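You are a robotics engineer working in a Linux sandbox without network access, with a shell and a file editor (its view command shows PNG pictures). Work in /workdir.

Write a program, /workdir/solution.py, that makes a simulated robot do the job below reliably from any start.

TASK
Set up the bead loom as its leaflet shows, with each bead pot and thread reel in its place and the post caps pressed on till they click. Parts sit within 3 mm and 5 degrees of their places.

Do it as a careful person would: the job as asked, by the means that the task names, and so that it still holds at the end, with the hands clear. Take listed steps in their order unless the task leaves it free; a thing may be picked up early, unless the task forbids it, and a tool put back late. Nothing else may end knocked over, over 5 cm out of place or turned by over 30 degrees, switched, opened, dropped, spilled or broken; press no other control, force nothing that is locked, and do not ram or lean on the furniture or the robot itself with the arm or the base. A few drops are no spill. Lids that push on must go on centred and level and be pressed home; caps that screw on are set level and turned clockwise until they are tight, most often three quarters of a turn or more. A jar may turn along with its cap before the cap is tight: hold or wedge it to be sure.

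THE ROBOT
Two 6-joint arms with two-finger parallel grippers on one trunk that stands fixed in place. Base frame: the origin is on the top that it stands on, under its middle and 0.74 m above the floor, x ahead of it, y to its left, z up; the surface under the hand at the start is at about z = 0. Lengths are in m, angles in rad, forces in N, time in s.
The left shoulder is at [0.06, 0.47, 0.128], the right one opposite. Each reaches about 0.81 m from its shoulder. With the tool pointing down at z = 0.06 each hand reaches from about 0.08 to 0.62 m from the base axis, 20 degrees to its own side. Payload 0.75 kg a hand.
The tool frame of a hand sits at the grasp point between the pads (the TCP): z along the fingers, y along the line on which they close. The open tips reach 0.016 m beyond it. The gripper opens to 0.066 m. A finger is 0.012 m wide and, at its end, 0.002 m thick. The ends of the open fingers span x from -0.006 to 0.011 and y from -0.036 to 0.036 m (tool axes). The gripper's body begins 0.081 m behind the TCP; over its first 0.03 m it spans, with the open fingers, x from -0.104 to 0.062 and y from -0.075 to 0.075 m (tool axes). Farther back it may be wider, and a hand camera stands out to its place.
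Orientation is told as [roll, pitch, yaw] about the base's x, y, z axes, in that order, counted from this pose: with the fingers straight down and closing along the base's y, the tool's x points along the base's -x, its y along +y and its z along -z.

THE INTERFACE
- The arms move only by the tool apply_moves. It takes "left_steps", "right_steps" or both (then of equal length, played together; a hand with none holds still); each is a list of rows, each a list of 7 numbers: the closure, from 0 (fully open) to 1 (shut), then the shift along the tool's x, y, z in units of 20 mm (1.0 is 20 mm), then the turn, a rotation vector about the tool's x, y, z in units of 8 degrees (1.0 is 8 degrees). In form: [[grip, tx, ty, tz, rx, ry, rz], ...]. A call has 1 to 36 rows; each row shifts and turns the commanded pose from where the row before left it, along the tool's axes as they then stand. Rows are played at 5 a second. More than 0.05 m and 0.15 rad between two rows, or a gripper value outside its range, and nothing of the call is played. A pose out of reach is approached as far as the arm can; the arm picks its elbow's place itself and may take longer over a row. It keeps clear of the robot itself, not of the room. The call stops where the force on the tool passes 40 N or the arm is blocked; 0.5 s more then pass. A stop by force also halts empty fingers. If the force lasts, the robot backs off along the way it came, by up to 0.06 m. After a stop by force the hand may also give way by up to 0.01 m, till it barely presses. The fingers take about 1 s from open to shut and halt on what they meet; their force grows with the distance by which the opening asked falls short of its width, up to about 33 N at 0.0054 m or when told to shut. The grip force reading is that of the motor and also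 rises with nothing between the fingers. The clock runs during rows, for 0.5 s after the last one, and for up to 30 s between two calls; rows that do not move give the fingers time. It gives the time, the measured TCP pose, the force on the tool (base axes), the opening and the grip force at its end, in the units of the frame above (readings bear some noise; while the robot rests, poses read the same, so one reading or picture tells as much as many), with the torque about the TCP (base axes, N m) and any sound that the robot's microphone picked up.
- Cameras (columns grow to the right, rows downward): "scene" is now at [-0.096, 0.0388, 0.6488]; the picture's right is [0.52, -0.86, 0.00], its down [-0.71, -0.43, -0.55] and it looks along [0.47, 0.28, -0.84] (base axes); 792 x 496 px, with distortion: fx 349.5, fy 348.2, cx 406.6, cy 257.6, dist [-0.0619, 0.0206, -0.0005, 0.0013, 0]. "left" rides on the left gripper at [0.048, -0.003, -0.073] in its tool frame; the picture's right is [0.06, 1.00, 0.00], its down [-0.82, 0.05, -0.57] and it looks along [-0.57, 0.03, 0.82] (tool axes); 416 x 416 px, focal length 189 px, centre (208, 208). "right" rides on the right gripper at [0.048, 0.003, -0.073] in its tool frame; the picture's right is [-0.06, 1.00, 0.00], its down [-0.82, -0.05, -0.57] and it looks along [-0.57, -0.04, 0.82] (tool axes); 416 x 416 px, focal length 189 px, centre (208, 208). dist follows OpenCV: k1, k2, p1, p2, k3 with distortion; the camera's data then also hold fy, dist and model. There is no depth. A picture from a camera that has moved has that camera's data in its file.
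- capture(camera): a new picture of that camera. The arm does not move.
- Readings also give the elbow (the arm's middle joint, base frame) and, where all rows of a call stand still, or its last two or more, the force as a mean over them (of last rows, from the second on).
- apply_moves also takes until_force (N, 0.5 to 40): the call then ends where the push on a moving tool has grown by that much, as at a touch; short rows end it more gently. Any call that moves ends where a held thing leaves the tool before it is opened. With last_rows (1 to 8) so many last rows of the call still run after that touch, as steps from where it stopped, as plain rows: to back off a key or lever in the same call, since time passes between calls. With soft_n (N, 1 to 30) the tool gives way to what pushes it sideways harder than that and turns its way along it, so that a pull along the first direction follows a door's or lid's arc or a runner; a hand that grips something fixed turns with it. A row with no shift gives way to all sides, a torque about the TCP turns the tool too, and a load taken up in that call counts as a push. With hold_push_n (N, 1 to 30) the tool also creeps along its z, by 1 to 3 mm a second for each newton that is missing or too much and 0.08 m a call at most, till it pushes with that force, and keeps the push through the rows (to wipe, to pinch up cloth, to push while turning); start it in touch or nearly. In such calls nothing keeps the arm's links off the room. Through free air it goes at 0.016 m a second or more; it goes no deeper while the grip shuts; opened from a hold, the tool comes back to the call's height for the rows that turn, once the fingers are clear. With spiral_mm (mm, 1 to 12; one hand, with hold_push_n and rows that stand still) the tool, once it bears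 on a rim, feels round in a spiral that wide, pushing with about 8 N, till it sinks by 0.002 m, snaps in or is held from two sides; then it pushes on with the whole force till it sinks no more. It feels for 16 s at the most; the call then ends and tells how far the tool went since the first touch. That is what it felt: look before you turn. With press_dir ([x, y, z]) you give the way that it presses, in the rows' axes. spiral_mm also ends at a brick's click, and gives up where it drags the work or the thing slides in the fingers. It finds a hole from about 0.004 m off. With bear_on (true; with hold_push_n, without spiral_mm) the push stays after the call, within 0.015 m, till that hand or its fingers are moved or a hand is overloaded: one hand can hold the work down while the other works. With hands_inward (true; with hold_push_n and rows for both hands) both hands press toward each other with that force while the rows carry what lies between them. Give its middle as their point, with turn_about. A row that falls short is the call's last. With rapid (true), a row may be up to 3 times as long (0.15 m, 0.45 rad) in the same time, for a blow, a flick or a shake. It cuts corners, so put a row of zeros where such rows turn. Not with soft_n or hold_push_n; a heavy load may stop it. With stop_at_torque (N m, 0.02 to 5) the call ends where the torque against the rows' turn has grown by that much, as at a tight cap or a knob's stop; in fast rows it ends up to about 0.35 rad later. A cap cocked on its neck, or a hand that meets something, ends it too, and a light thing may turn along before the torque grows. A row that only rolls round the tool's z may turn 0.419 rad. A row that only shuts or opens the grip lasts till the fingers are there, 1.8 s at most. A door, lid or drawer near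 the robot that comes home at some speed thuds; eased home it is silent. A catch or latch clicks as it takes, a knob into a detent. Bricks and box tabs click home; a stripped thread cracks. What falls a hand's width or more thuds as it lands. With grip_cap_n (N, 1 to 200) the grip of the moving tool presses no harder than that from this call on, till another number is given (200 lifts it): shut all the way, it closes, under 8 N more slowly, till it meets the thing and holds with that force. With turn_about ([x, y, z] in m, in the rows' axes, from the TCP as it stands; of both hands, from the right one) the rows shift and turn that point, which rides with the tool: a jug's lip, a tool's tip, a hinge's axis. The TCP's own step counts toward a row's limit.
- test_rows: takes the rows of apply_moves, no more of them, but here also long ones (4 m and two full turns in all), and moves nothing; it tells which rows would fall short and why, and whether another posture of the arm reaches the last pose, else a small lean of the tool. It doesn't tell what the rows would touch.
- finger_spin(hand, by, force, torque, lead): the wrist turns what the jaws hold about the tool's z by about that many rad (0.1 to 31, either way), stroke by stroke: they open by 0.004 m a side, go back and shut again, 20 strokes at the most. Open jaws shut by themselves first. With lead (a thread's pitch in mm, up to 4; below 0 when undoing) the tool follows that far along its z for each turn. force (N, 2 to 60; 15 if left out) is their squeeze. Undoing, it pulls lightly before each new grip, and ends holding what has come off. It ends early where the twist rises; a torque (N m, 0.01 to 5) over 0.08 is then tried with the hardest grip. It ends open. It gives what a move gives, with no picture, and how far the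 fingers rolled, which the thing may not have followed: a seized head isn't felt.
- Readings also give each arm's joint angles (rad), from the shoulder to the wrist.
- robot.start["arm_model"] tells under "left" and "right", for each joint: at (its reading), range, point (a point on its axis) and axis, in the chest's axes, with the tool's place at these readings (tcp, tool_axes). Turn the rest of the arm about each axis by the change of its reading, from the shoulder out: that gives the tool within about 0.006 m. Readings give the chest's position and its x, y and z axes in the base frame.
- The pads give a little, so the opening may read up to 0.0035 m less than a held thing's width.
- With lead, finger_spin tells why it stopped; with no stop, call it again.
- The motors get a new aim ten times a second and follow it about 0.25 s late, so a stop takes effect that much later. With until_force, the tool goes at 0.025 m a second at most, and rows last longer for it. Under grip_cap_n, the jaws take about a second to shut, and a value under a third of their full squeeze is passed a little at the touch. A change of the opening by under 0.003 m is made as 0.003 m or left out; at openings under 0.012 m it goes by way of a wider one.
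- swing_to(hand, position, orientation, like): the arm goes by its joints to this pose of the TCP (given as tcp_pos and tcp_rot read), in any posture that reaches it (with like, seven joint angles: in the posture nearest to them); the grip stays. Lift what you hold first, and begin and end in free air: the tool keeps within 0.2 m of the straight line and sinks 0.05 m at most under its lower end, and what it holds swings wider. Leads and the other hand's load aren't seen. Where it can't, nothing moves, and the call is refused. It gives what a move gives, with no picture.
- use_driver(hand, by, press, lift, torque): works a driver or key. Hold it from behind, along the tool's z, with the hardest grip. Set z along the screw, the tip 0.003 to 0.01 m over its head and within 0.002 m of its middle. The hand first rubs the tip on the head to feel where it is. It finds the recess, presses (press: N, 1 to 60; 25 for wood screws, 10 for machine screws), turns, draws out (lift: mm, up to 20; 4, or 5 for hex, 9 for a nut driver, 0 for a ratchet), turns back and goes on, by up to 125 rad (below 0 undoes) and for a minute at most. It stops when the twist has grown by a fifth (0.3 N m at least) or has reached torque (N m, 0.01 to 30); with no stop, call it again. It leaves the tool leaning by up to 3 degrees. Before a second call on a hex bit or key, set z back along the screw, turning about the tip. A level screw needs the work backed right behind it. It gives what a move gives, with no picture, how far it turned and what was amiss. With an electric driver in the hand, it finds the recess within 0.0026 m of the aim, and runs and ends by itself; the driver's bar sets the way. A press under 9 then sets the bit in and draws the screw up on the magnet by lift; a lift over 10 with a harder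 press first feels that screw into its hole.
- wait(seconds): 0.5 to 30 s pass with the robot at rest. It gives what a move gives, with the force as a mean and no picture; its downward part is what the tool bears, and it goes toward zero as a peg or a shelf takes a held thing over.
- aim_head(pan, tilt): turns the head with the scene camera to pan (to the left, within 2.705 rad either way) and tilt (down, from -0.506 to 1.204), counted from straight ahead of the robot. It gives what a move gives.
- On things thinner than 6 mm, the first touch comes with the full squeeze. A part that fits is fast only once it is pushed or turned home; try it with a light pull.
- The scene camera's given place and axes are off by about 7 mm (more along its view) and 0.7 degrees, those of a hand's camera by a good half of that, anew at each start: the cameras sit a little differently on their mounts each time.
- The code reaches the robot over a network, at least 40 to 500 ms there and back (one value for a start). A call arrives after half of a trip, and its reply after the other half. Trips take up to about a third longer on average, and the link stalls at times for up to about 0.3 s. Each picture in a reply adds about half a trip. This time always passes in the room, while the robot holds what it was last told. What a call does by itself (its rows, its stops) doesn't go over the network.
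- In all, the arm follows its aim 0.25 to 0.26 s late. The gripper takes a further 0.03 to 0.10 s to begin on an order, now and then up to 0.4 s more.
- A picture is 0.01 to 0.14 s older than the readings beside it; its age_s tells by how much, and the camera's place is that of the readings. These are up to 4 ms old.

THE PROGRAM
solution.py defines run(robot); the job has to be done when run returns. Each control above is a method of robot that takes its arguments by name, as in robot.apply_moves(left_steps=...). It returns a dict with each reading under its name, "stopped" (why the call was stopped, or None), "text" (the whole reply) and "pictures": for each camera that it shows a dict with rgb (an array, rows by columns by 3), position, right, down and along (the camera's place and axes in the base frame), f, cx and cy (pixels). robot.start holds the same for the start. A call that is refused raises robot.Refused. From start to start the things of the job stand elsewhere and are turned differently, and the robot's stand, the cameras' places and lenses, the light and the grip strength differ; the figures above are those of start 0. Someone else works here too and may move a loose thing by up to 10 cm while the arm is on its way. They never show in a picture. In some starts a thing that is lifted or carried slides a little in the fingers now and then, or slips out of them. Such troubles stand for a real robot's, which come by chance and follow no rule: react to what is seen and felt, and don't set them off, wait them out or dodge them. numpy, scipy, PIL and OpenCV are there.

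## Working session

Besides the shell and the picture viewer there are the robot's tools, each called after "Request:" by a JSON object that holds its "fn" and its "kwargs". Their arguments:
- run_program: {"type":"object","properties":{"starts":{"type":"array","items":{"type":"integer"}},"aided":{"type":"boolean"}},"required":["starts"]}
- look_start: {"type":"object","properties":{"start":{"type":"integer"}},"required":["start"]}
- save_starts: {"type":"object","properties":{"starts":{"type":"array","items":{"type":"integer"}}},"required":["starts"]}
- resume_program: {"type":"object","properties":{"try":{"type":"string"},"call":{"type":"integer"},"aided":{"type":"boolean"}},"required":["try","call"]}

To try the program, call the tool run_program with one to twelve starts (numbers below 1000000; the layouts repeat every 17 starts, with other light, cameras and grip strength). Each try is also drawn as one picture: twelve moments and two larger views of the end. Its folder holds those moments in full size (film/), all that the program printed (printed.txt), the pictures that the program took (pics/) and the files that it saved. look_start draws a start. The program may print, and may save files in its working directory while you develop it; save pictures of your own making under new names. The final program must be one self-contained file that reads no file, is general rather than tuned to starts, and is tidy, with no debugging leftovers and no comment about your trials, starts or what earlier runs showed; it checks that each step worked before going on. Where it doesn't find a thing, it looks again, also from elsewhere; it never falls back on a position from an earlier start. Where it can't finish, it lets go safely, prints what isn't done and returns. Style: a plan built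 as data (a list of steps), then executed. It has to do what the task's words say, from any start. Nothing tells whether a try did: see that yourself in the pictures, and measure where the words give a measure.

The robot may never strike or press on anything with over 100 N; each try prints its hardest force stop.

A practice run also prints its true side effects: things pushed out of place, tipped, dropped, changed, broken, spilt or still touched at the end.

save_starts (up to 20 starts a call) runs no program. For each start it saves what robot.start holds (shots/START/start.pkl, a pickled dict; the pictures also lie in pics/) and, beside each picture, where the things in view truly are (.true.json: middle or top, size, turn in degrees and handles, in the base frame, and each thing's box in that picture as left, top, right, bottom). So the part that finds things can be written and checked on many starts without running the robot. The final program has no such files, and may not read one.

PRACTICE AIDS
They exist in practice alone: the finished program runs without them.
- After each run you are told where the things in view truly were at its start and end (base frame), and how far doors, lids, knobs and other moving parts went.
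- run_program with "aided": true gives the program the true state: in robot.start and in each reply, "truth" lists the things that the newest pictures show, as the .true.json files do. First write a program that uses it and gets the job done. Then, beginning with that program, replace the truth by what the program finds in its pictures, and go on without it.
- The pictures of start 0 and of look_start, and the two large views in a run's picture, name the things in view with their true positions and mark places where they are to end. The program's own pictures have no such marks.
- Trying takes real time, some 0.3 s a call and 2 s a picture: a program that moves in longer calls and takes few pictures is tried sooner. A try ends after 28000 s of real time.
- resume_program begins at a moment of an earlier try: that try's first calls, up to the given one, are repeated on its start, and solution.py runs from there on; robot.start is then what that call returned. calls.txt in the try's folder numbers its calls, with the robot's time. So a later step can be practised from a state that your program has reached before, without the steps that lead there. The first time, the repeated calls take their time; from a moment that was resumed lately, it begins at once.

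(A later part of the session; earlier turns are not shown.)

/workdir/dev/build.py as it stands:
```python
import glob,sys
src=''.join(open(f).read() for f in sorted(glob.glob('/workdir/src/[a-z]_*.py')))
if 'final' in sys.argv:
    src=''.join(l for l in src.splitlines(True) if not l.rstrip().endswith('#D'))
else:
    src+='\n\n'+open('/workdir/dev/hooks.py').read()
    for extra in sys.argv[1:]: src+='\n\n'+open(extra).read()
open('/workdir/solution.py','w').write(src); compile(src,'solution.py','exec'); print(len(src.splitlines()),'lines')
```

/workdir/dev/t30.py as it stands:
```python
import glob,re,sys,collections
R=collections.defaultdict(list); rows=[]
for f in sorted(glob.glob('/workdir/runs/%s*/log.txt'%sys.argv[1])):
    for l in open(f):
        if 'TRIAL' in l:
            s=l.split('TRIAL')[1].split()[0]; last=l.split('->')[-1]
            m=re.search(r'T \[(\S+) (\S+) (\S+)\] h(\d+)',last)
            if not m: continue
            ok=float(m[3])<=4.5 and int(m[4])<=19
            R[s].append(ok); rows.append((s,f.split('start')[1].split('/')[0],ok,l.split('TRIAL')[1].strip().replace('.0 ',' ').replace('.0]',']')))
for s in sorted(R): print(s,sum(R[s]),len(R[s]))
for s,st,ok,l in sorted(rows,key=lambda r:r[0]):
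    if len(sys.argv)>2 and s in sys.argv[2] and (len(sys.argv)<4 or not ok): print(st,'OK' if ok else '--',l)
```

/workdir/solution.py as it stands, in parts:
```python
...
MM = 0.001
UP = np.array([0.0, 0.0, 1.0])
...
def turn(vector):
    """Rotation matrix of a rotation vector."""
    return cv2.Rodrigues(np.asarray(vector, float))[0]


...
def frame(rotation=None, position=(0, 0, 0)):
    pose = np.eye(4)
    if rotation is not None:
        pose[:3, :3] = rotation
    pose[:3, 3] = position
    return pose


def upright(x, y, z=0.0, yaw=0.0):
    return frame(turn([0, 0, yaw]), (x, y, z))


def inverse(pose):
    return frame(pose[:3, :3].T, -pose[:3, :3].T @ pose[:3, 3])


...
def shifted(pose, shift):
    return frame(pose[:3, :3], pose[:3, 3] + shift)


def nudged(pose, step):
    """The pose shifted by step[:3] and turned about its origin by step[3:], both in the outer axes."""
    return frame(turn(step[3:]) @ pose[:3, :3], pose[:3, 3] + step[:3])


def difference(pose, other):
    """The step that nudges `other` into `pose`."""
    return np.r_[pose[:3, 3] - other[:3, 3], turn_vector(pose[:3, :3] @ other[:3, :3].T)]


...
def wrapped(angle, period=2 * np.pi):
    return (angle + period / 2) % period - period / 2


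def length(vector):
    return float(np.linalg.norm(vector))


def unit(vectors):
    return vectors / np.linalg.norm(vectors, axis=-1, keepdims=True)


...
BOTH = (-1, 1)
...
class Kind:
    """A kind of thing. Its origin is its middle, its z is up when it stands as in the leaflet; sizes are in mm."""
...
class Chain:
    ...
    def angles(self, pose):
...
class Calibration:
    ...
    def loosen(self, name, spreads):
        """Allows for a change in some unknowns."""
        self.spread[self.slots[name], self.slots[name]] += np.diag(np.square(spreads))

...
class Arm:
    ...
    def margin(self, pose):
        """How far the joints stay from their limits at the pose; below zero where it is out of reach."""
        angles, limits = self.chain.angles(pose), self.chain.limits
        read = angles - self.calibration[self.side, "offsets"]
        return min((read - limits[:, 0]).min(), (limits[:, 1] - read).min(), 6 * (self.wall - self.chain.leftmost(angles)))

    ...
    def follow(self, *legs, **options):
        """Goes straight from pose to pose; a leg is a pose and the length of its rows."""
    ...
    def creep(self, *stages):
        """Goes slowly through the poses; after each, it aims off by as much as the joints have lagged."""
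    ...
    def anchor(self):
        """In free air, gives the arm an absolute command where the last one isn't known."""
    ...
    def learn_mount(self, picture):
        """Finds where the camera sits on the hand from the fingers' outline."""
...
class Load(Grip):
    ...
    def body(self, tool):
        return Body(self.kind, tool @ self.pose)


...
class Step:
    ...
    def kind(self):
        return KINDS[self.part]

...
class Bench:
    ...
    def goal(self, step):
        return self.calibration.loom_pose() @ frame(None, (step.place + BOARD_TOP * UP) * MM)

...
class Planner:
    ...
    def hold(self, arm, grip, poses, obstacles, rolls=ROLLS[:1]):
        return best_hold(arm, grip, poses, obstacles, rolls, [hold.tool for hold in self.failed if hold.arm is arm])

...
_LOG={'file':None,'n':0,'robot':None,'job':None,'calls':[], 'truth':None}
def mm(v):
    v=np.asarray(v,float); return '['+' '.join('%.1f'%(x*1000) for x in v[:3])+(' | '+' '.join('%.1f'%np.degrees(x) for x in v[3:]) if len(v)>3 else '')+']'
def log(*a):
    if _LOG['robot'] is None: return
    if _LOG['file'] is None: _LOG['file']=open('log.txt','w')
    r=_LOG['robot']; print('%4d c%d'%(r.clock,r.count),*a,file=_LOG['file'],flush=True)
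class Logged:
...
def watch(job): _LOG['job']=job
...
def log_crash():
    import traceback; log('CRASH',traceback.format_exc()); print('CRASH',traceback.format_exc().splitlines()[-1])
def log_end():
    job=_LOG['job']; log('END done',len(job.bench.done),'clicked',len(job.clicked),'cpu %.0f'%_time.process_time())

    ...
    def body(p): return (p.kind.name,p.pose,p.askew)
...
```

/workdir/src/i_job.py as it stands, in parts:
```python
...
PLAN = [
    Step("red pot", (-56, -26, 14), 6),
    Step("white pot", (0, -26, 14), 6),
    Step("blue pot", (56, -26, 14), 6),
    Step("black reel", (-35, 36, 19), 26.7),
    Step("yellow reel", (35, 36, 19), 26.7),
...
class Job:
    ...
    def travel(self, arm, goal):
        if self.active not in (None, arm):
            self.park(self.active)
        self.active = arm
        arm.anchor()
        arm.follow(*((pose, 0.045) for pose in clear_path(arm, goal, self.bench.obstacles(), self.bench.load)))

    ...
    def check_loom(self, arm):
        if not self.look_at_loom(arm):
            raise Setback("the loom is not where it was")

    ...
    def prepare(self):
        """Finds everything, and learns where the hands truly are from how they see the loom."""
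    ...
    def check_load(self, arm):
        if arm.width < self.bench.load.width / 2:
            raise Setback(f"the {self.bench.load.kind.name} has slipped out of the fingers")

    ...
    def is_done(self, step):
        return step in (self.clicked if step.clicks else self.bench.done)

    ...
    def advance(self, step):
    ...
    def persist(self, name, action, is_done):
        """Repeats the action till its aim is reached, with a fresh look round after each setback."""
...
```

```bash
cd /workdir && python3 dev/t30.py 017 JL | cut -c1-260
```

```text
I 16 24
J 18 24
K 14 24
L 18 24
10 OK J lean 12 dir 105 [6.1 4.9 10.9] T [6.9 5.1 10] h31 p64 F[-2  0  4] -> [1.2 2.6 11.3] T [2 3 11] h31 p64 F[ 9 -5 -1] -> [-2.8 -0.9 4.6] T [-1 -1 4] h16 p65 F[12 -5 -3] -> [-0.4 -0.7 2] T [0 -1 1] h17 p64 F[-14   6   6] []
10 OK J lean 12 dir 105 [5.6 4.7 10.2] T [4.9 5.1 10] h31 p64 F[0 0 2] -> [0.7 3 10.8] T [1 3 10] h31 p65 F[ 9 -5 -2] -> [-3.2 -0.1 5.9] T [-1 -0 5] h17 p65 F[13 -5 -2] -> [-0.2 -0.6 2] T [-1 -0 1] h17 p64 F[-13   6   5] []
10 -- J lean 12 dir 105 [3.1 7 12.4] T [2.9 7 12] h30 p64 F[0 1 2] -> [-1.9 2.9 12] T [-0 3 12] h31 p66 F[ 9 -6 -1] -> [-5.7 1.2 10.6] T [-3 1 10] h17 p66 F[14 -4  1] -> [-3.1 0.5 9.2] T [-2 1 9] h17 p65 F[-7  3  7] []
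10 -- J lean 12 dir 105 [3.5 5.9 10.7] T [3.9 6 10] h31 p64 F[1 0 2] -> [-1.2 4.4 11.4] T [-0 4 11] h30 p65 F[ 8 -4  0] -> [-5.1 1.6 10.7] T [-3 2 10] h16 p66 F[14 -5  2] -> [-2.8 1.4 9.3] T [-1 2 9] h16 p65 F[-3  1  4] []
12 OK J lean 12 dir 8 [4.2 4.3 10.8] T [4 4 10] h31 p64 F[1 1 3] -> [-0.2 0.4 10.8] T [1 1 10] h31 p66 F[6 5 1] -> [-2.8 -1.8 4.3] T [-2 -1 4] h16 p66 F[5 5 0] -> [-0.7 0.2 2.5] T [-1 -0 2] h16 p64 F[-5 -4  0] []
12 OK J lean 12 dir 85 [5.9 5.5 10.7] T [6 5 10] h30 p64 F[0 1 3] -> [1.9 1.2 9.8] T [2 2 10] h31 p65 F[0 2 3] -> [-1.5 -0.5 2.9] T [-1 -1 2] h17 p65 F[ 6 -4 -2] -> [-0.8 0.3 1.8] T [-1 0 1] h17 p64 F[0 0 6] []
12 OK J lean 12 dir 85 [5.5 5.3 10.5] T [5 5 10] h30 p64 F[-1  1  3] -> [2.1 0.3 8.4] T [2 1 8] h30 p65 F[-3  5 -1] -> [-3.3 -1.1 3.5] T [-2 -1 3] h16 p66 F[ 6 -3 -2] -> [-0.4 0.1 1.6] T [0 0 1] h16 p64 F[ 0 -2  7] []
12 OK J lean 12 dir -165 [4.5 5.6 11.2] T [4 6 11] h30 p64 F[0 0 4] -> [-0.9 3.2 9.9] T [-0 3 10] h31 p65 F[ 4  4 -1] -> [-4.2 -1.5 3.7] T [-2 -1 3] h17 p66 F[ 6  4 -1] -> [-0.6 1.1 1.8] T [-1 -0 2] h16 p64 F[-5 -5  2] []
13 OK J lean -36 dir -20 [6.8 6.3 10.8] T [6.9 6.2 11] h31 p64 F[0 0 2] -> [1.8 -0.1 9.3] T [2 1 9] h30 p65 F[ 5 10 -1] -> [-0.9 -2.3 3.6] T [-1 -2 3] h16 p65 F[ 3  8 -1] -> [1.1 2.1 2.5] T [1 0 2] h16 p65 F[-3 -8  0] []
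13 OK J lean -36 dir -20 [3.6 3.3 9.9] T [3.9 2.1 10] h32 p64 F[0 0 2] -> [1.2 -0.5 9] T [2 0.1 9] h31 p66 F[ 5  9 -1] -> [-1.2 -3.1 3.3] T [0.1 -2 3] h16 p65 F[4 8 0] -> [0.1 -0.2 2.2] T [0 -1 2] h16 p64 F[-4 -7  0] []
13 OK J lean -36 dir -20 [5.4 2.7 10.1] T [4.9 2.1 10] h31 p64 F[ 0 -2  2] -> [2.2 -1.7 9.3] T [3 -0.9 9] h31 p66 F[ 4 10 -1] -> [-0.7 -3.4 4.6] T [0.1 -2 4] h16 p65 F[ 3  8 -1] -> [1.1 0 2.3] T [1 0 2] h16 p65 F[-3 -7 -1] []
13 -- J lean -36 dir -103 [6.7 4.3 10.4] T [8.1 4.8 11] h30 p64 F[ 0 -2  4] -> [3.6 -0.6 8.9] T [5 0.9 9] h31 p65 F[-3  6 -2] -> [1.2 -2.4 7.5] T [2 -1.1 8] h18 p65 F[-3 10  8] -> [1.4 -0.8 6.8] T [2 -0.1 7] h17 p64 F[ 0 -3 16] []
15 OK J lean -24 dir 168 [3.7 5.7 11.2] T [1.9 5 13] h30 p64 F[0 0 4] -> [-1.3 0.1 12.1] T [-1 1 14] h31 p67 F[8 7 1] -> [-3.7 -3.3 5.3] T [-3 -2 7] h16 p67 F[ 8  6 -1] -> [-0 -0.7 0] T [-1 -0 2] h16 p65 F[-8 -5  1] []
15 OK J lean -24 dir 168 [4.5 7.2 10.1] T [2.9 7 12] h30 p64 F[0 1 3] -> [-1.6 1.1 13.2] T [-1 2 15] h31 p66 F[8 7 0] -> [-3.1 -1.4 6.4] T [-2 -1 8] h16 p67 F[ 8  6 -1] -> [-0.7 -0 2.3] T [-1 -1 4] h16 p65 F[-6 -5  0] []
15 OK J lean -24 dir 169 [4 4.4 11.6] T [4 4 14] h31 p64 F[-1 -1  4] -> [-2.2 1.6 10.4] T [-0 2 13] h31 p66 F[8 7 0] -> [-3.3 -1.4 2.8] T [-2 -1 5] h18 p66 F[ 8  6 -1] -> [-0.2 0.4 -0.8] T [0 0 2] h17 p64 F[-8 -6  1] []
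15 -- J lean -24 dir 169 [4.6 6.2 10.8] T [4 6 13] h30 p64 F[0 0 2] -> [-0.6 1.8 12.6] T [-0 3 14] h31 p64 F[8 6 1] -> [-3.5 -1.6 6.3] T [-2 -2 8] h17 p64 F[7 6 0] -> [-1.7 0.4 6.5] T [-2 -1 8] h17 p65 F[-9 -6  4] []
3 OK J lean -12 dir -171 [4.2 6.6 10.5] T [3.8 6.1 10] h30 p64 F[0 0 2] -> [-2 -0.4 10.8] T [-0 1 11] h30 p67 F[ 9  7 -1] -> [-4 -3.5 4.1] T [-1.9 -2.1 4] h17 p67 F[ 9  6 -3] -> [-1.2 -1.1 1.8] T [0 -1 2] h17 p64 F[-10  -6   3] []
3 OK J lean -12 dir -171 [5.2 5.7 10.5] T [4.8 5.2 10] h30 p64 F[-3 -2  4] -> [-0.4 1.3 10.4] T [-0.1 2 10] h30 p65 F[ 8  6 -2] -> [-1.8 -0.7 3.8] T [-1 -0 3] h18 p65 F[ 9  7 -2] -> [-0.3 0.1 2.4] T [0 0 2] h17 p64 F[-11  -8   3] []
3 -- J lean -12 dir -74 [3.6 6 11.9] T [3.2 5.9 12] h30 p64 F[ 3 -1  4] -> [0.9 4.7 8.7] T [2.2 4.9 8] h29 p65 F[13 -6  3] -> [-0.8 1.2 8.8] T [0.1 3 8] h17 p65 F[ 9 -6  6] -> [-0.9 0.8 8.7] T [0.1 2 8] h17 p65 F[ 1 -2  9] []
3 OK J lean -12 dir -171 [6.1 5.5 10.9] T [5.9 4.2 11] h29 p64 F[-1 -1  3] -> [-1.4 1.3 10.2] T [-0.1 2 10] h30 p66 F[ 8  6 -2] -> [-4 -0.7 4.4] T [-3 -0.1 4] h16 p66 F[10  7 -1] -> [-1.8 0.6 2.2] T [-1 -0 2] h16 p65 F[-9 -8  4] []
9 OK J lean 12 dir -14 [5.5 4.4 10.5] T [5.9 4.2 12] h30 p64 F[2 2 3] -> [1.4 -0.9 8.4] T [2 1.1 10] h30 p65 F[6 8 0] -> [-1.9 -1.1 2.6] T [-1 -0 5] h17 p65 F[4 7 0] -> [-0.2 1.3 1.4] T [-0 1 3] h16 p64 F[-3 -6  0] []
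9 OK J lean 12 dir 159 [3.7 4.1 11.2] T [3.9 4.1 13] h29 p64 F[-1 -1  4] -> [-0.2 -1.8 10.9] T [1 0 12] h30 p66 F[ 5  5 -1] -> [-2.7 -4.4 4.4] T [-1.9 -2.1 6] h17 p66 F[ 4  7 -1] -> [-0.9 -0.7 0.4] T [0 0 2] h17 p64 F[-4 -8  1] []
9 OK J lean 12 dir -95 [3.3 4.2 9.6] T [4.2 4.9 11] h31 p64 F[ 2 -1  3] -> [1.3 -0.3 10.8] T [2 0.9 12] h31 p65 F[-3  5 -1] -> [-1.3 -4.5 5.4] T [-0.1 -2 7] h16 p66 F[-2  7 -2] -> [-1.5 -1.1 2.2] T [-1 -1 4] h17 p65 F[ 1 -3  3] []
9 -- J lean 12 dir -94 [3.7 3.9 8.5] T [4.1 3.9 10] h31 p64 F[-3  5 -1] -> [0 -1.3 8.6] T [2 0.9 10] h31 p66 F[ 0  2 -2] -> [0.4 -7 7.9] T [0.9 -4 9] h17 p66 F[-4  9  4] -> [0.3 -3.7 3.8] T [0.9 -2 5] h17 p65 F[0 0 4] []
10 -- L lean 12 dir 105 [5.5 5 8.6] T [5 4 8] h31 p64 F[-4  2  2] -> [-2 2.9 14.8] T [-0 3 14] h31 p66 F[ 9 -3  1] -> [-5.6 -0.5 10.1] T [-4 -0 10] h17 p66 F[13 -5 -3] -> [-2.6 -0.5 8.5] T [-2 -1 8] h16 p65 F[-12   6   6] []
10 OK L lean 12 dir -153 [5.8 4.4 11.5] T [6 3.9 11] h30 p64 F[1 1 2] -> [-3.2 -0.3 13.5] T [-1 1 13] h30 p67 F[11  5  0] -> [-5.7 -4.3 6.3] T [-3 -2 5] h17 p68 F[13  5 -2] -> [-1 -1.2 2] T [0 0 1] h17 p64 F[-13  -5   4] []
10 OK L lean 12 dir -153 [4 4.1 11.2] T [4 4 11] h31 p64 F[-1  0  3] -> [-5.4 1 13.1] T [-2 1 12] h31 p67 F[12  6  1] -> [-6.1 -4.1 5.7] T [-3 -2 5] h16 p68 F[14  5 -2] -> [-1.6 -1 2] T [-1 0 2] h17 p65 F[-13  -5   4] []
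10 OK L lean 12 dir 105 [6.4 4.8 10.4] T [5.9 5.1 10] h30 p64 F[-1  1  3] -> [-0.6 0.5 10.9] T [1 1 11] h31 p66 F[10 -5  0] -> [-4.4 -2.2 5.6] T [-3 -1 5] h17 p66 F[14 -5 -1] -> [0 -1 2.2] T [0 -1 2] h17 p64 F[-14   5   4] []
12 OK L lean 12 dir 85 [5.1 4.1 11.4] T [5 4 11] h30 p64 F[-2  1  3] -> [-0.5 -1.5 8.4] T [1 -0 8] h31 p67 F[-1  5  4] -> [-5.5 -2.7 4.5] T [-3 -2 4] h17 p67 F[ 6 -2  0] -> [-1.1 -0.9 2.1] T [0 0 2] h16 p65 F[-1  0  3] []
12 OK L lean 12 dir -165 [3.4 6.4 11.4] T [3 7 11] h30 p64 F[-1  0  3] -> [-4 -0.4 11.1] T [-1 1 11] h30 p67 F[6 4 3] -> [-7.6 -4.6 5.9] T [-4 -2 6] h17 p68 F[5 5 3] -> [-2.6 -0.4 2.8] T [-2 -0 3] h16 p65 F[-6 -4  0] []
12 OK L lean 12 dir 8 [3.2 4.3 10.3] T [3 4 10] h31 p64 F[3 2 2] -> [-1.2 -1.4 10.3] T [1 0 10] h31 p67 F[7 6 1] -> [-4 -3.6 4.4] T [-2 -2 4] h17 p67 F[6 4 1] -> [-0.3 -1.1 2.4] T [0 -1 2] h17 p65 F[-5 -4  0] []
12 OK L lean 12 dir -65 [4.3 6.6 10.7] T [4 7 11] h31 p64 F[0 0 4] -> [-0.4 1.1 11.2] T [1 1 11] h30 p65 F[ 6 -1  0] -> [-3.5 -2.1 4.5] T [-1 -1 4] h16 p66 F[ 6 -3  1] -> [-1.1 0.2 1.8] T [-1 0 2] h16 p64 F[ 1 -1  4] []
13 OK L lean -36 dir -20 [4.7 6.9 10.8] T [4.8 6.1 11] h31 p64 F[0 1 3] -> [-0.1 -0.6 9.7] T [1 1 10] h31 p66 F[5 9 0] -> [-3.1 -2.4 3.5] T [-2 -1.1 3] h16 p66 F[4 8 1] -> [-0.7 2.3 2.5] T [-0 1 2] h16 p65 F[-2 -8  2] []
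13 OK L lean -36 dir -103 [4.5 3.2 10.7] T [5.1 3.9 11] h31 p64 F[ 0 -1  3] -> [1.1 -2.6 9.8] T [2 -0.1 10] h30 p66 F[-2  7  0] -> [-1.8 -5.1 3.6] T [-1.1 -2 3] h17 p66 F[-3  9  1] -> [-0.2 -2.8 3] T [1 -1 3] h17 p65 F[ 2 -3  2] []
13 OK L lean -36 dir -103 [5.5 2.8 10.7] T [6.1 2.9 11] h30 p64 F[ 1 -2  3] -> [2 -3.2 9.7] T [3 -0.1 10] h30 p66 F[-2  9 -1] -> [-1.5 -6.1 4.4] T [-1.1 -3 4] h17 p66 F[-3  8  0] -> [0 -1.7 1.4] T [0 0 1] h17 p64 F[ 1 -7  4] []
13 OK L lean -36 dir -103 [5.4 6.5 11.6] T [5.2 6.9 12] h32 p64 F[ 1 -2  3] -> [-0.3 0.2 9.1] T [1.1 2 9] h31 p65 F[-3  5  1] -> [-1.9 -3.5 3.7] T [-0.1 -2 4] h17 p66 F[-3  8 -1] -> [-0.3 0.2 1.7] T [1 -0 1] h17 p64 F[ 2 -8  6] []
15 -- L lean -24 dir 168 [6.7 7.1 10.9] T [4.9 7 13] h31 p64 F[0 0 4] -> [-3.1 -1.7 14.5] T [-3 -1 17] h30 p66 F[8 6 2] -> [-4.2 -4.9 7.3] T [-4 -3 10] h16 p66 F[7 6 0] -> [-1.4 -2 5.9] T [-3 -2 8] h16 p64 F[-10  -6   5] []
15 -- L lean -24 dir -8 [4.9 7.3 10.2] T [4.9 7 12] h31 p64 F[2 1 2] -> [-2 2.8 7] T [1 4 9] h31 p66 F[11 10  2] -> [-2.2 -0 6.7] T [-0 1 8] h17 p66 F[9 7 3] -> [0.9 2.1 7] T [1 1 9] h16 p65 F[-10  -7   1] []
15 OK L lean -24 dir 71 [4.2 5.2 10.1] T [4 5 13] h32 p64 F[ 1 -1  3] -> [-0.9 0.5 6.1] T [1 1 9] h32 p66 F[10 -5  0] -> [-3.1 -1.4 0.8] T [-1 0 3] h17 p66 F[10 -6  0] -> [-2.1 -0.1 0.7] T [-1 0 3] h18 p65 F[-2  1  1] []
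15 -- L lean -24 dir 169 [5.7 5.7 9.8] T [5 6 12] h30 p64 F[0 1 2] -> [-3.8 -2.3 14.8] T [-1 -0 17] h31 p68 F[8 6 2] -> [-6.2 -5.5 8.9] T [-4 -4 11] h17 p68 F[9 8 1] -> [-0.9 -2.3 6.3] T [-1 -2 8] h17 p65 F[-6 -4  4] []
3 OK L lean -12 dir 89 [5.6 6 11.6] T [5.2 6.8 11] h30 p64 F[-1  2  3] -> [1.5 1.9 8.1] T [2.1 2.9 8] h31 p65 F[-3  5  6] -> [-3.9 -0.2 4.7] T [-2 0.1 4] h16 p66 F[10 -7 -1] -> [-0.2 0.2 1.6] T [-1 1 1] h16 p64 F[-7  5 12] []
3 -- L lean -12 dir 89 [4 6.7 9.3] T [3.2 6.9 9] h31 p64 F[-2  2  3] -> [2 2.4 7.4] T [3.1 3.9 7] h32 p65 F[-2  5  4] -> [-2.5 0.4 9.7] T [-1 1 9] h17 p66 F[11 -5  4] -> [0.3 1.6 8.3] T [1.1 2 8] h17 p64 F[-2  4 12] []
3 OK L lean -12 dir -171 [4.2 5.8 8.5] T [3.8 5.1 8] h29 p64 F[3 2 0] -> [-3.9 0.5 12.6] T [-2 0.9 12] h30 p67 F[7 6 0] -> [-6.1 -4 6.5] T [-3.9 -2.1 6] h17 p68 F[10  8 -1] -> [-2.2 -0.7 2.9] T [-2 -0.1 2] h17 p65 F[-9 -8  3] []
3 -- L lean -12 dir 89 [3.9 5.3 9] T [3.2 4.9 9] h31 p64 F[-5  6  1] -> [-0.4 0.4 9] T [1.1 2 9] h31 p66 F[ 4 -2 -2] -> [-4.3 0.1 6.9] T [-3 1.1 7] h17 p66 F[ 9 -6 -1] -> [-2 0.8 5.1] T [-2 1.1 5] h17 p65 F[-3  1  2] []
9 OK L lean 12 dir 62 [5.6 6.7 10.8] T [6.2 6.8 12] h30 p64 F[0 2 3] -> [-0.3 -0.6 9.2] T [1 1 10] h31 p66 F[-3  9  1] -> [-2.8 -4 3] T [-2.1 -1.9 4] h16 p66 F[-4  8  0] -> [-0.5 -2.2 1.1] T [-0 -1 2] h17 p65 F[ 2 -6  2] []
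9 OK L lean 12 dir -14 [5.5 6.5 11.3] T [5.8 6.2 12] h32 p64 F[1 2 4] -> [-0.8 0 8.3] T [1 1 9] h31 p66 F[6 8 0] -> [-4.4 -2 3.3] T [-2 -1.1 4] h17 p66 F[4 8 0] -> [-2.1 1.9 2.3] T [-1 1 3] h17 p66 F[-2 -7  0] []
9 OK L lean 12 dir 158 [6.3 3.8 10.3] T [6.9 4.2 12] h30 p64 F[0 1 1] -> [0.8 -4.4 12.1] T [2 -0.9 13] h30 p66 F[5 8 0] -> [-3.1 -6.9 5.8] T [-1.9 -4.1 7] h16 p67 F[ 3  7 -1] -> [0.6 -1.1 1.5] T [1 -1 3] h16 p65 F[-4 -8 -1] []
9 OK L lean 12 dir 63 [6.7 5.6 10.2] T [7.2 5.8 11] h30 p64 F[-1  3  3] -> [2.6 0.4 8.9] T [3.1 1.9 9] h31 p65 F[-3  9 -1] -> [-0 -0.5 3.8] T [0 0 5] h17 p64 F[-4  7  0] -> [1.7 0.6 3.2] T [1 1 4] h16 p65 F[ 1 -3  0] []
```

```bash
cd /workdir
cp -r src /tmp/src_017 && cat > dev/x_caps.py <<'EOF'
_full_run=run
def _cap(arm):
    T=[t for t in _LOG['now'] or [] if 'cap' in t['name'] and t['centre'][2]>0.05]
    return T[0] if T else None
def _trials(self,hold,step):
    bench, arm, load, depth = self.bench, hold.arm, self.bench.load, step.depth * MM
    like = inverse(bench.goal(step)) @ hold.part
    rng=np.random.default_rng(_START); mouth=upright(0,0,-0.0079)
    def part(height,d=np.zeros(3),c=np.zeros(3),out=0,tilt=0):
        return shifted(bench.goal(step) @ frame(None,out*c) @ mouth @ frame(turn(tilt*np.cross(UP,c))) @ inverse(mouth) @ like, height * UP+d)
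    def tool(*a): return part(*a) @ load.tool()
    def error(): return difference(load.body(arm.pose).pose, bench.goal(step) @ like)
    def tr(R):
        c=_cap(arm); P=[t for t in _LOG['now'] or [] if 'post' in t['name'] and 'cap' not in t['name'] and t['centre'][2]>0.045]
        if not c or not P: return 'none'
        d=(np.array(c['centre'])-P[0]['centre'])
        return 'T %s h%.0f p%.0f'%(mm(np.r_[(R.T@d)[:2],c['centre'][2]-0.083]),1000*(c['foot_top_z'][1]-c['foot_top_z'][0]),1000*(P[0]['foot_top_z'][1]-P[0]['foot_top_z'][0]))
    self.travel(arm, tool(0.05))
    for n in range(20):
        s='MNOP'[(n+_START)%4]; a=rng.uniform(0,6.28); d=rng.uniform(0.0003,0.0022)*np.array([np.cos(a),np.sin(a),0])
        tilt,low,over,fb=dict(M=(20,0,3,0),N=(20,0,1.5,1),O=(20,1,5,0),P=(16,0.5,3,1))[s]; tilt=np.radians(tilt); over*=MM; half=0.0085*np.sin(tilt)-low*MM
        self.check_load(arm); self.check_loom(arm)
        cs=[unit(np.array([a,b,0.])) for a in BOTH for b in BOTH]; rng.shuffle(cs)
        c=max(cs,key=lambda c:min(0.05,arm.margin(tool(depth,d,c,0.02,tilt)),arm.margin(tool(depth,d,c,0,tilt))))
        if arm.margin(tool(depth,d,c,0.02,tilt))<-0.02: break
        def line(out,up=0): return tool(depth+half+0.25*out+up,d,c,out,tilt)
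        arm.anchor()
        arm.follow((line(0.02,0.03), 0.015))
        arm.follow((line(0.02,0.02), 0.005))
        arm.creep(line(0.02,0.008))
        self.check_loom(arm)
        G=bench.goal(step)[:3,:3]; R=G@np.diag([np.sign(c[0]),np.sign(c[1]),1]); wc=G@c
        rad=np.degrees(wrapped(np.arctan2(wc[1],wc[0])-arm.chain.angles(arm.pose)[0]))
        def state(): return mm(R.T@error()[:3])+' '+tr(R)+' F'+str(np.round(R.T@arm.force).astype(int))
        arm.creep(line(0.02),line(0.014),line(0.009),line(0.005))
        s0=state()
        if fb: arm.creep(line(0.001))
        arm.follow((nudged(line(-over,0.25*over),arm.bias),0.002),may_stop=True); s1=state()
        if fb: arm.bias[2]+=0.8*np.clip(difference(line(-over,0.25*over),arm.pose)[2],-0.003,0.001)
        arm.follow(*[(nudged(tool(depth+half-(0.017*np.sin(tilt)+0.001)*u,d,c,-over,tilt*(1-u)),arm.bias),0.01) for u in np.arange(1,9)/8],may_stop=True); s1+=' -> '+state()
        arm.follow((nudged(tool(0.001,d,c,0,0),arm.bias),0.002),may_stop=True)
        log('TRIAL',s,'lean %.0f dir %.0f'%(np.degrees(load.lean),rad),s0,'->',s1,'->',state(),arm.sounds)
        if arm.sounds: break
        bench.calibration.loosen("loom", [0.002, 0.002, 0.01])
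        arm.follow((shifted(arm.pose, 0.045 * UP), 0.008))
    raise KeyboardInterrupt
def run(robot):
    global _START
    _START=int(os.getcwd().split('start')[-1])
    robot=Logged(robot); job=Job(robot,PLAN); watch(job); b=job.bench
    try:
        for arm in b.arms: arm.learn_mount(robot.start["pictures"][arm.side])
        job.prepare()
        caps=[np.array(t['centre']) for t in robot.start['truth'] if 'cap' in t['name']]
        post=PLAN[7+_START%4]; cap=PLAN[13+_START%4]
        job.persist(post,lambda: job.advance(post),lambda: job.is_done(post))
        Job.insert=_trials
        keep=[p for p in b.loose if p.kind.name=='cap' and any(length(p.at-c)<0.02 for c in caps)]
        for p in b.loose:
            if p.kind.name=='cap' and p not in keep and keep: p.kind=Kind('cap',p.kind.size,p.kind.solids)
        b.missing=lambda: []
        for _ in range(8): job.advance(cap)
    except KeyboardInterrupt: pass
    except Exception: log_crash()
    log_end()
EOF
python3 dev/build.py dev/x_caps.py && python3 -c "import ast;ast.parse(open('solution.py').read())"
```

```text
2268 lines
```

Request:
{"fn": "run_program", "kwargs": {"starts": [3,9,10,12,13,15], "aided": true}}

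```text
start 3: the program ran to its end; ended at 426 s after 327 calls; force stops 0; side effects: loom cap0 is still touched; picture: runs/018_start3/film.png
truly, at the start (base frame, m): loom base middle [0.263, 0.211, 0.024], turned -92.0 degrees; slotted post middle [0.282, 0.492, 0.032], turned 41.0 degrees; slotted post middle [0.37, 0.466, 0.032], turned 2.0 degrees; slotted post middle [0.493, 0.5, 0.032], turned 103.0 degrees; slotted post middle [0.113, 0.201, 0.032], turned 131.0 degrees; warp roller middle [0.387, 0.269, 0.012], turned -3.0 degrees; warp comb middle [0.105, 0.297, 0.03], turned 159.0 degrees; warp roller middle [0.374, 0.077, 0.012], turned -6.0 degrees; warp comb middle [0.441, 0.32, 0.03], turned 11.0 degrees; red bead pot middle [0.211, -0.041, 0.014], turned 34.0 degrees; white bead pot middle [0.375, -0.062, 0.014], turned -3.0 degrees; blue bead pot middle [0.432, -0.076, 0.014], turned 87.0 degrees; black thread reel middle [0.43, 0.131, 0.019], turned -133.0 degrees; yellow thread reel middle [0.374, 0.395, 0.019], turned -70.0 degrees; post cap middle [0.44, 0.06, 0.008], turned 15.0 degrees; post cap middle [0.13, -0.055, 0.008], turned -84.0 degrees
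truly, at the end (base frame, m): loom base middle [0.263, 0.211, 0.024], turned -92.0 degrees; slotted post middle [0.282, 0.492, 0.032], turned 41.0 degrees; slotted post middle [0.304, 0.065, 0.051], turned -92.0 degrees; slotted post middle [0.493, 0.5, 0.032], turned 103.0 degrees; slotted post middle [0.113, 0.201, 0.032], turned 131.0 degrees; warp roller middle [0.387, 0.269, 0.012], turned -3.0 degrees; warp comb middle [0.105, 0.297, 0.03], turned 159.0 degrees; warp roller middle [0.374, 0.077, 0.012], turned -6.0 degrees; warp comb middle [0.441, 0.32, 0.03], turned 11.0 degrees; red bead pot middle [0.211, -0.041, 0.014], turned 34.0 degrees; white bead pot middle [0.375, -0.062, 0.014], turned -3.0 degrees; blue bead pot middle [0.432, -0.076, 0.014], turned 87.0 degrees; black thread reel middle [0.43, 0.131, 0.019], turned -133.0 degrees; yellow thread reel middle [0.374, 0.395, 0.019], turned -70.0 degrees; post cap middle [0.301, 0.061, 0.13], turned -92.0 degrees; post cap middle [0.13, -0.055, 0.008], turned -84.0 degrees

start 9: the program ran to its end; ended at 442 s after 327 calls; force stops 0; side effects: loom cap0 is still touched; picture: runs/018_start9/film.png
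truly, at the start (base frame, m): loom base middle [0.286, 0.142, 0.024], turned -92.0 degrees; slotted post middle [0.073, 0.16, 0.032], turned -41.0 degrees; slotted post middle [0.136, 0.061, 0.032], turned -28.0 degrees; slotted post middle [0.324, 0.417, 0.032], turned -147.0 degrees; slotted post middle [0.186, 0.434, 0.032], turned 89.0 degrees; warp roller middle [0.394, 0.229, 0.012], turned 5.0 degrees; warp comb middle [0.431, 0.37, 0.03], turned -152.0 degrees; warp roller middle [0.392, 0.025, 0.012], turned 3.0 degrees; warp comb middle [0.382, 0.508, 0.03], turned -148.0 degrees; red bead pot middle [0.34, -0.1, 0.014], turned -58.0 degrees; white bead pot middle [0.371, -0.176, 0.014], turned 100.0 degrees; blue bead pot middle [0.459, -0.1, 0.014], turned -5.0 degrees; black thread reel middle [0.451, 0.016, 0.019], turned -62.0 degrees; yellow thread reel middle [0.456, 0.152, 0.019], turned -20.0 degrees; post cap middle [0.159, 0.179, 0.008], turned 63.0 degrees; post cap middle [0.049, -0.092, 0.008], turned 168.0 degrees
truly, at the end (base frame, m): loom base middle [0.286, 0.141, 0.024], turned -92.0 degrees; slotted post middle [0.073, 0.16, 0.032], turned -41.0 degrees; slotted post middle [0.136, 0.061, 0.032], turned -28.0 degrees; slotted post middle [0.336, 0.285, 0.051], turned -91.0 degrees; slotted post middle [0.186, 0.434, 0.032], turned 89.0 degrees; warp roller middle [0.394, 0.229, 0.012], turned 5.0 degrees; warp comb middle [0.431, 0.37, 0.03], turned -152.0 degrees; warp roller middle [0.392, 0.025, 0.012], turned 3.0 degrees; warp comb middle [0.382, 0.508, 0.03], turned -148.0 degrees; red bead pot middle [0.34, -0.1, 0.014], turned -58.0 degrees; white bead pot middle [0.371, -0.176, 0.014], turned 100.0 degrees; blue bead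 pot middle [0.459, -0.1, 0.014], turned -5.0 degrees; black thread reel middle [0.451, 0.016, 0.019], turned -62.0 degrees; yellow thread reel middle [0.456, 0.152, 0.019], turned -20.0 degrees; post cap middle [0.336, 0.281, 0.128], turned 88.0 degrees; post cap middle [0.049, -0.092, 0.008], turned 168.0 degrees

start 10: the program ran to its end; ended at 421 s after 328 calls; force stops 0; side effects: loom cap0 is still touched; picture: runs/018_start10/film.png
truly, at the start (base frame, m): loom base middle [0.267, 0.113, 0.024], turned -90.0 degrees; slotted post middle [0.305, 0.389, 0.032], turned -150.0 degrees; slotted post middle [0.096, 0.303, 0.032], turned -122.0 degrees; slotted post middle [0.407, 0.376, 0.032], turned 120.0 degrees; slotted post middle [0.225, 0.366, 0.032], turned -3.0 degrees; warp roller middle [0.409, 0.243, 0.012], turned 32.0 degrees; warp comb middle [0.294, 0.501, 0.03], turned 91.0 degrees; warp roller middle [0.389, 0.08, 0.012], turned -2.0 degrees; warp comb middle [0.468, 0.489, 0.03], turned 68.0 degrees; red bead pot middle [0.486, -0.173, 0.014], turned -139.0 degrees; white bead pot middle [0.278, -0.126, 0.014], turned -28.0 degrees; blue bead pot middle [0.071, -0.12, 0.014], turned -165.0 degrees; black thread reel middle [0.422, -0.099, 0.019], turned -76.0 degrees; yellow thread reel middle [0.142, 0.169, 0.019], turned -153.0 degrees; post cap middle [0.455, 0.056, 0.008], turned 1.0 degrees; post cap middle [0.219, -0.204, 0.008], turned -149.0 degrees
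truly, at the end (base frame, m): loom base middle [0.267, 0.113, 0.024], turned -90.0 degrees; slotted post middle [0.305, 0.389, 0.032], turned -150.0 degrees; slotted post middle [0.096, 0.303, 0.032], turned -122.0 degrees; slotted post middle [0.222, -0.033, 0.051], turned 90.0 degrees; slotted post middle [0.225, 0.366, 0.032], turned -3.0 degrees; warp roller middle [0.409, 0.243, 0.012], turned 32.0 degrees; warp comb middle [0.294, 0.501, 0.03], turned 91.0 degrees; warp roller middle [0.389, 0.08, 0.012], turned -2.0 degrees; warp comb middle [0.468, 0.489, 0.03], turned 68.0 degrees; red bead pot middle [0.486, -0.173, 0.014], turned -139.0 degrees; white bead pot middle [0.278, -0.126, 0.014], turned -28.0 degrees; blue bead pot middle [0.071, -0.12, 0.014], turned -165.0 degrees; black thread reel middle [0.422, -0.099, 0.019], turned -76.0 degrees; yellow thread reel middle [0.142, 0.169, 0.019], turned -153.0 degrees; post cap middle [0.22, -0.031, 0.126], turned -90.0 degrees; post cap middle [0.219, -0.204, 0.008], turned -149.0 degrees

start 12: the program ran to its end; ended at 505 s after 327 calls; force stops 0; side effects: loom cap1 is still touched; picture: runs/018_start12/film.png
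truly, at the start (base frame, m): loom base middle [0.27, 0.13, 0.024], turned -90.0 degrees; slotted post middle [0.308, 0.424, 0.032], turned 71.0 degrees; slotted post middle [0.147, 0.344, 0.032], turned 86.0 degrees; slotted post middle [0.351, 0.364, 0.032], turned -133.0 degrees; slotted post middle [0.366, 0.53, 0.032], turned -6.0 degrees; warp roller middle [0.44, 0.171, 0.012], turned 3.0 degrees; warp comb middle [0.213, 0.484, 0.03], turned 30.0 degrees; warp roller middle [0.411, -0.001, 0.012], turned -4.0 degrees; warp comb middle [0.42, 0.418, 0.03], turned 95.0 degrees; red bead pot middle [0.49, -0.207, 0.014], turned -108.0 degrees; white bead pot middle [0.098, -0.02, 0.014], turned 93.0 degrees; blue bead pot middle [0.26, -0.129, 0.014], turned -69.0 degrees; black thread reel middle [0.412, 0.293, 0.019], turned 112.0 degrees; yellow thread reel middle [0.414, 0.361, 0.019], turned 89.0 degrees; post cap middle [0.138, -0.094, 0.008], turned -70.0 degrees; post cap middle [0.148, 0.116, 0.008], turned -3.0 degrees
truly, at the end (base frame, m): loom base middle [0.27, 0.13, 0.024], turned -90.0 degrees; slotted post middle [0.308, 0.424, 0.032], turned 71.0 degrees; slotted post middle [0.147, 0.344, 0.032], turned 86.0 degrees; slotted post middle [0.351, 0.364, 0.032], turned -133.0 degrees; slotted post middle [0.224, 0.275, 0.051], turned -90.0 degrees; warp roller middle [0.44, 0.171, 0.012], turned 3.0 degrees; warp comb middle [0.213, 0.484, 0.03], turned 30.0 degrees; warp roller middle [0.411, -0.001, 0.012], turned -4.0 degrees; warp comb middle [0.42, 0.418, 0.03], turned 95.0 degrees; red bead pot middle [0.49, -0.207, 0.014], turned -108.0 degrees; white bead pot middle [0.098, -0.02, 0.014], turned 93.0 degrees; blue bead pot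 middle [0.26, -0.129, 0.014], turned -69.0 degrees; black thread reel middle [0.412, 0.293, 0.019], turned 112.0 degrees; yellow thread reel middle [0.414, 0.361, 0.019], turned 89.0 degrees; post cap middle [0.138, -0.094, 0.008], turned -70.0 degrees; post cap middle [0.226, 0.275, 0.13], turned -91.0 degrees

start 13: the program ran to its end; ended at 401 s after 327 calls; force stops 0; side effects: loom cap0 is still touched; picture: runs/018_start13/film.png
truly, at the start (base frame, m): loom base middle [0.279, 0.159, 0.024], turned -92.0 degrees; slotted post middle [0.476, 0.369, 0.032], turned 20.0 degrees; slotted post middle [0.026, 0.276, 0.032], turned -141.0 degrees; slotted post middle [0.06, 0.199, 0.032], turned -99.0 degrees; slotted post middle [0.314, 0.465, 0.032], turned 94.0 degrees; warp roller middle [0.425, 0.226, 0.012], turned -4.0 degrees; warp comb middle [0.252, 0.546, 0.03], turned -83.0 degrees; warp roller middle [0.385, 0.035, 0.012], turned 0.0 degrees; warp comb middle [0.434, 0.461, 0.03], turned -159.0 degrees; red bead pot middle [0.061, -0.111, 0.014], turned 28.0 degrees; white bead pot middle [0.263, -0.145, 0.014], turned 72.0 degrees; blue bead pot middle [0.344, -0.111, 0.014], turned 123.0 degrees; black thread reel middle [0.195, -0.048, 0.019], turned 27.0 degrees; yellow thread reel middle [0.43, 0.037, 0.019], turned 78.0 degrees; post cap middle [0.205, -0.108, 0.008], turned 4.0 degrees; post cap middle [0.416, -0.154, 0.008], turned -51.0 degrees
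truly, at the end (base frame, m): loom base middle [0.279, 0.159, 0.024], turned -92.0 degrees; slotted post middle [0.476, 0.369, 0.032], turned 20.0 degrees; slotted post middle [0.026, 0.276, 0.032], turned -141.0 degrees; slotted post middle [0.06, 0.199, 0.032], turned -99.0 degrees; slotted post middle [0.33, 0.302, 0.051], turned 88.0 degrees; warp roller middle [0.425, 0.226, 0.012], turned -4.0 degrees; warp comb middle [0.252, 0.546, 0.03], turned -83.0 degrees; warp roller middle [0.385, 0.035, 0.012], turned 0.0 degrees; warp comb middle [0.434, 0.461, 0.03], turned -159.0 degrees; red bead pot middle [0.061, -0.111, 0.014], turned 28.0 degrees; white bead pot middle [0.263, -0.145, 0.014], turned 72.0 degrees; blue bead pot middle [0.344, -0.111, 0.014], turned 123.0 degrees; black thread reel middle [0.195, -0.048, 0.019], turned 27.0 degrees; yellow thread reel middle [0.43, 0.037, 0.019], turned 78.0 degrees; post cap middle [0.332, 0.302, 0.131], turned 88.0 degrees; post cap middle [0.416, -0.154, 0.008], turned -51.0 degrees

start 15: the program ran to its end; ended at 431 s after 329 calls; force stops 0; side effects: loom cap0 is still touched; picture: runs/018_start15/film.png
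truly, at the start (base frame, m): loom base middle [0.27, 0.13, 0.024], turned -90.0 degrees; slotted post middle [0.47, 0.376, 0.032], turned -115.0 degrees; slotted post middle [0.07, 0.318, 0.032], turned 47.0 degrees; slotted post middle [0.134, 0.185, 0.032], turned 67.0 degrees; slotted post middle [0.127, 0.302, 0.032], turned 50.0 degrees; warp roller middle [0.448, 0.176, 0.012], turned -7.0 degrees; warp comb middle [0.368, 0.459, 0.03], turned 117.0 degrees; warp roller middle [0.367, -0.02, 0.012], turned 2.0 degrees; warp comb middle [0.248, 0.527, 0.03], turned -35.0 degrees; red bead pot middle [0.361, -0.157, 0.014], turned -81.0 degrees; white bead pot middle [0.471, -0.199, 0.014], turned -155.0 degrees; blue bead pot middle [0.43, -0.117, 0.014], turned 162.0 degrees; black thread reel middle [0.132, 0.008, 0.019], turned 56.0 degrees; yellow thread reel middle [0.425, 0.296, 0.019], turned 95.0 degrees; post cap middle [0.462, -0.033, 0.008], turned -97.0 degrees; post cap middle [0.239, -0.213, 0.008], turned -36.0 degrees
truly, at the end (base frame, m): loom base middle [0.27, 0.13, 0.024], turned -90.0 degrees; slotted post middle [0.316, -0.015, 0.051], turned 90.0 degrees; slotted post middle [0.07, 0.318, 0.032], turned 47.0 degrees; slotted post middle [0.134, 0.185, 0.032], turned 67.0 degrees; slotted post middle [0.127, 0.302, 0.032], turned 50.0 degrees; warp roller middle [0.448, 0.176, 0.012], turned -7.0 degrees; warp comb middle [0.368, 0.459, 0.03], turned 117.0 degrees; warp roller middle [0.367, -0.02, 0.012], turned 2.0 degrees; warp comb middle [0.248, 0.527, 0.03], turned -35.0 degrees; red bead pot middle [0.361, -0.157, 0.014], turned -81.0 degrees; white bead pot middle [0.471, -0.199, 0.014], turned -155.0 degrees; blue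 bead pot middle [0.43, -0.117, 0.014], turned 162.0 degrees; black thread reel middle [0.132, 0.008, 0.019], turned 56.0 degrees; yellow thread reel middle [0.425, 0.296, 0.019], turned 95.0 degrees; post cap middle [0.317, -0.018, 0.128], turned -89.0 degrees; post cap middle [0.239, -0.213, 0.008], turned -36.0 degrees
```

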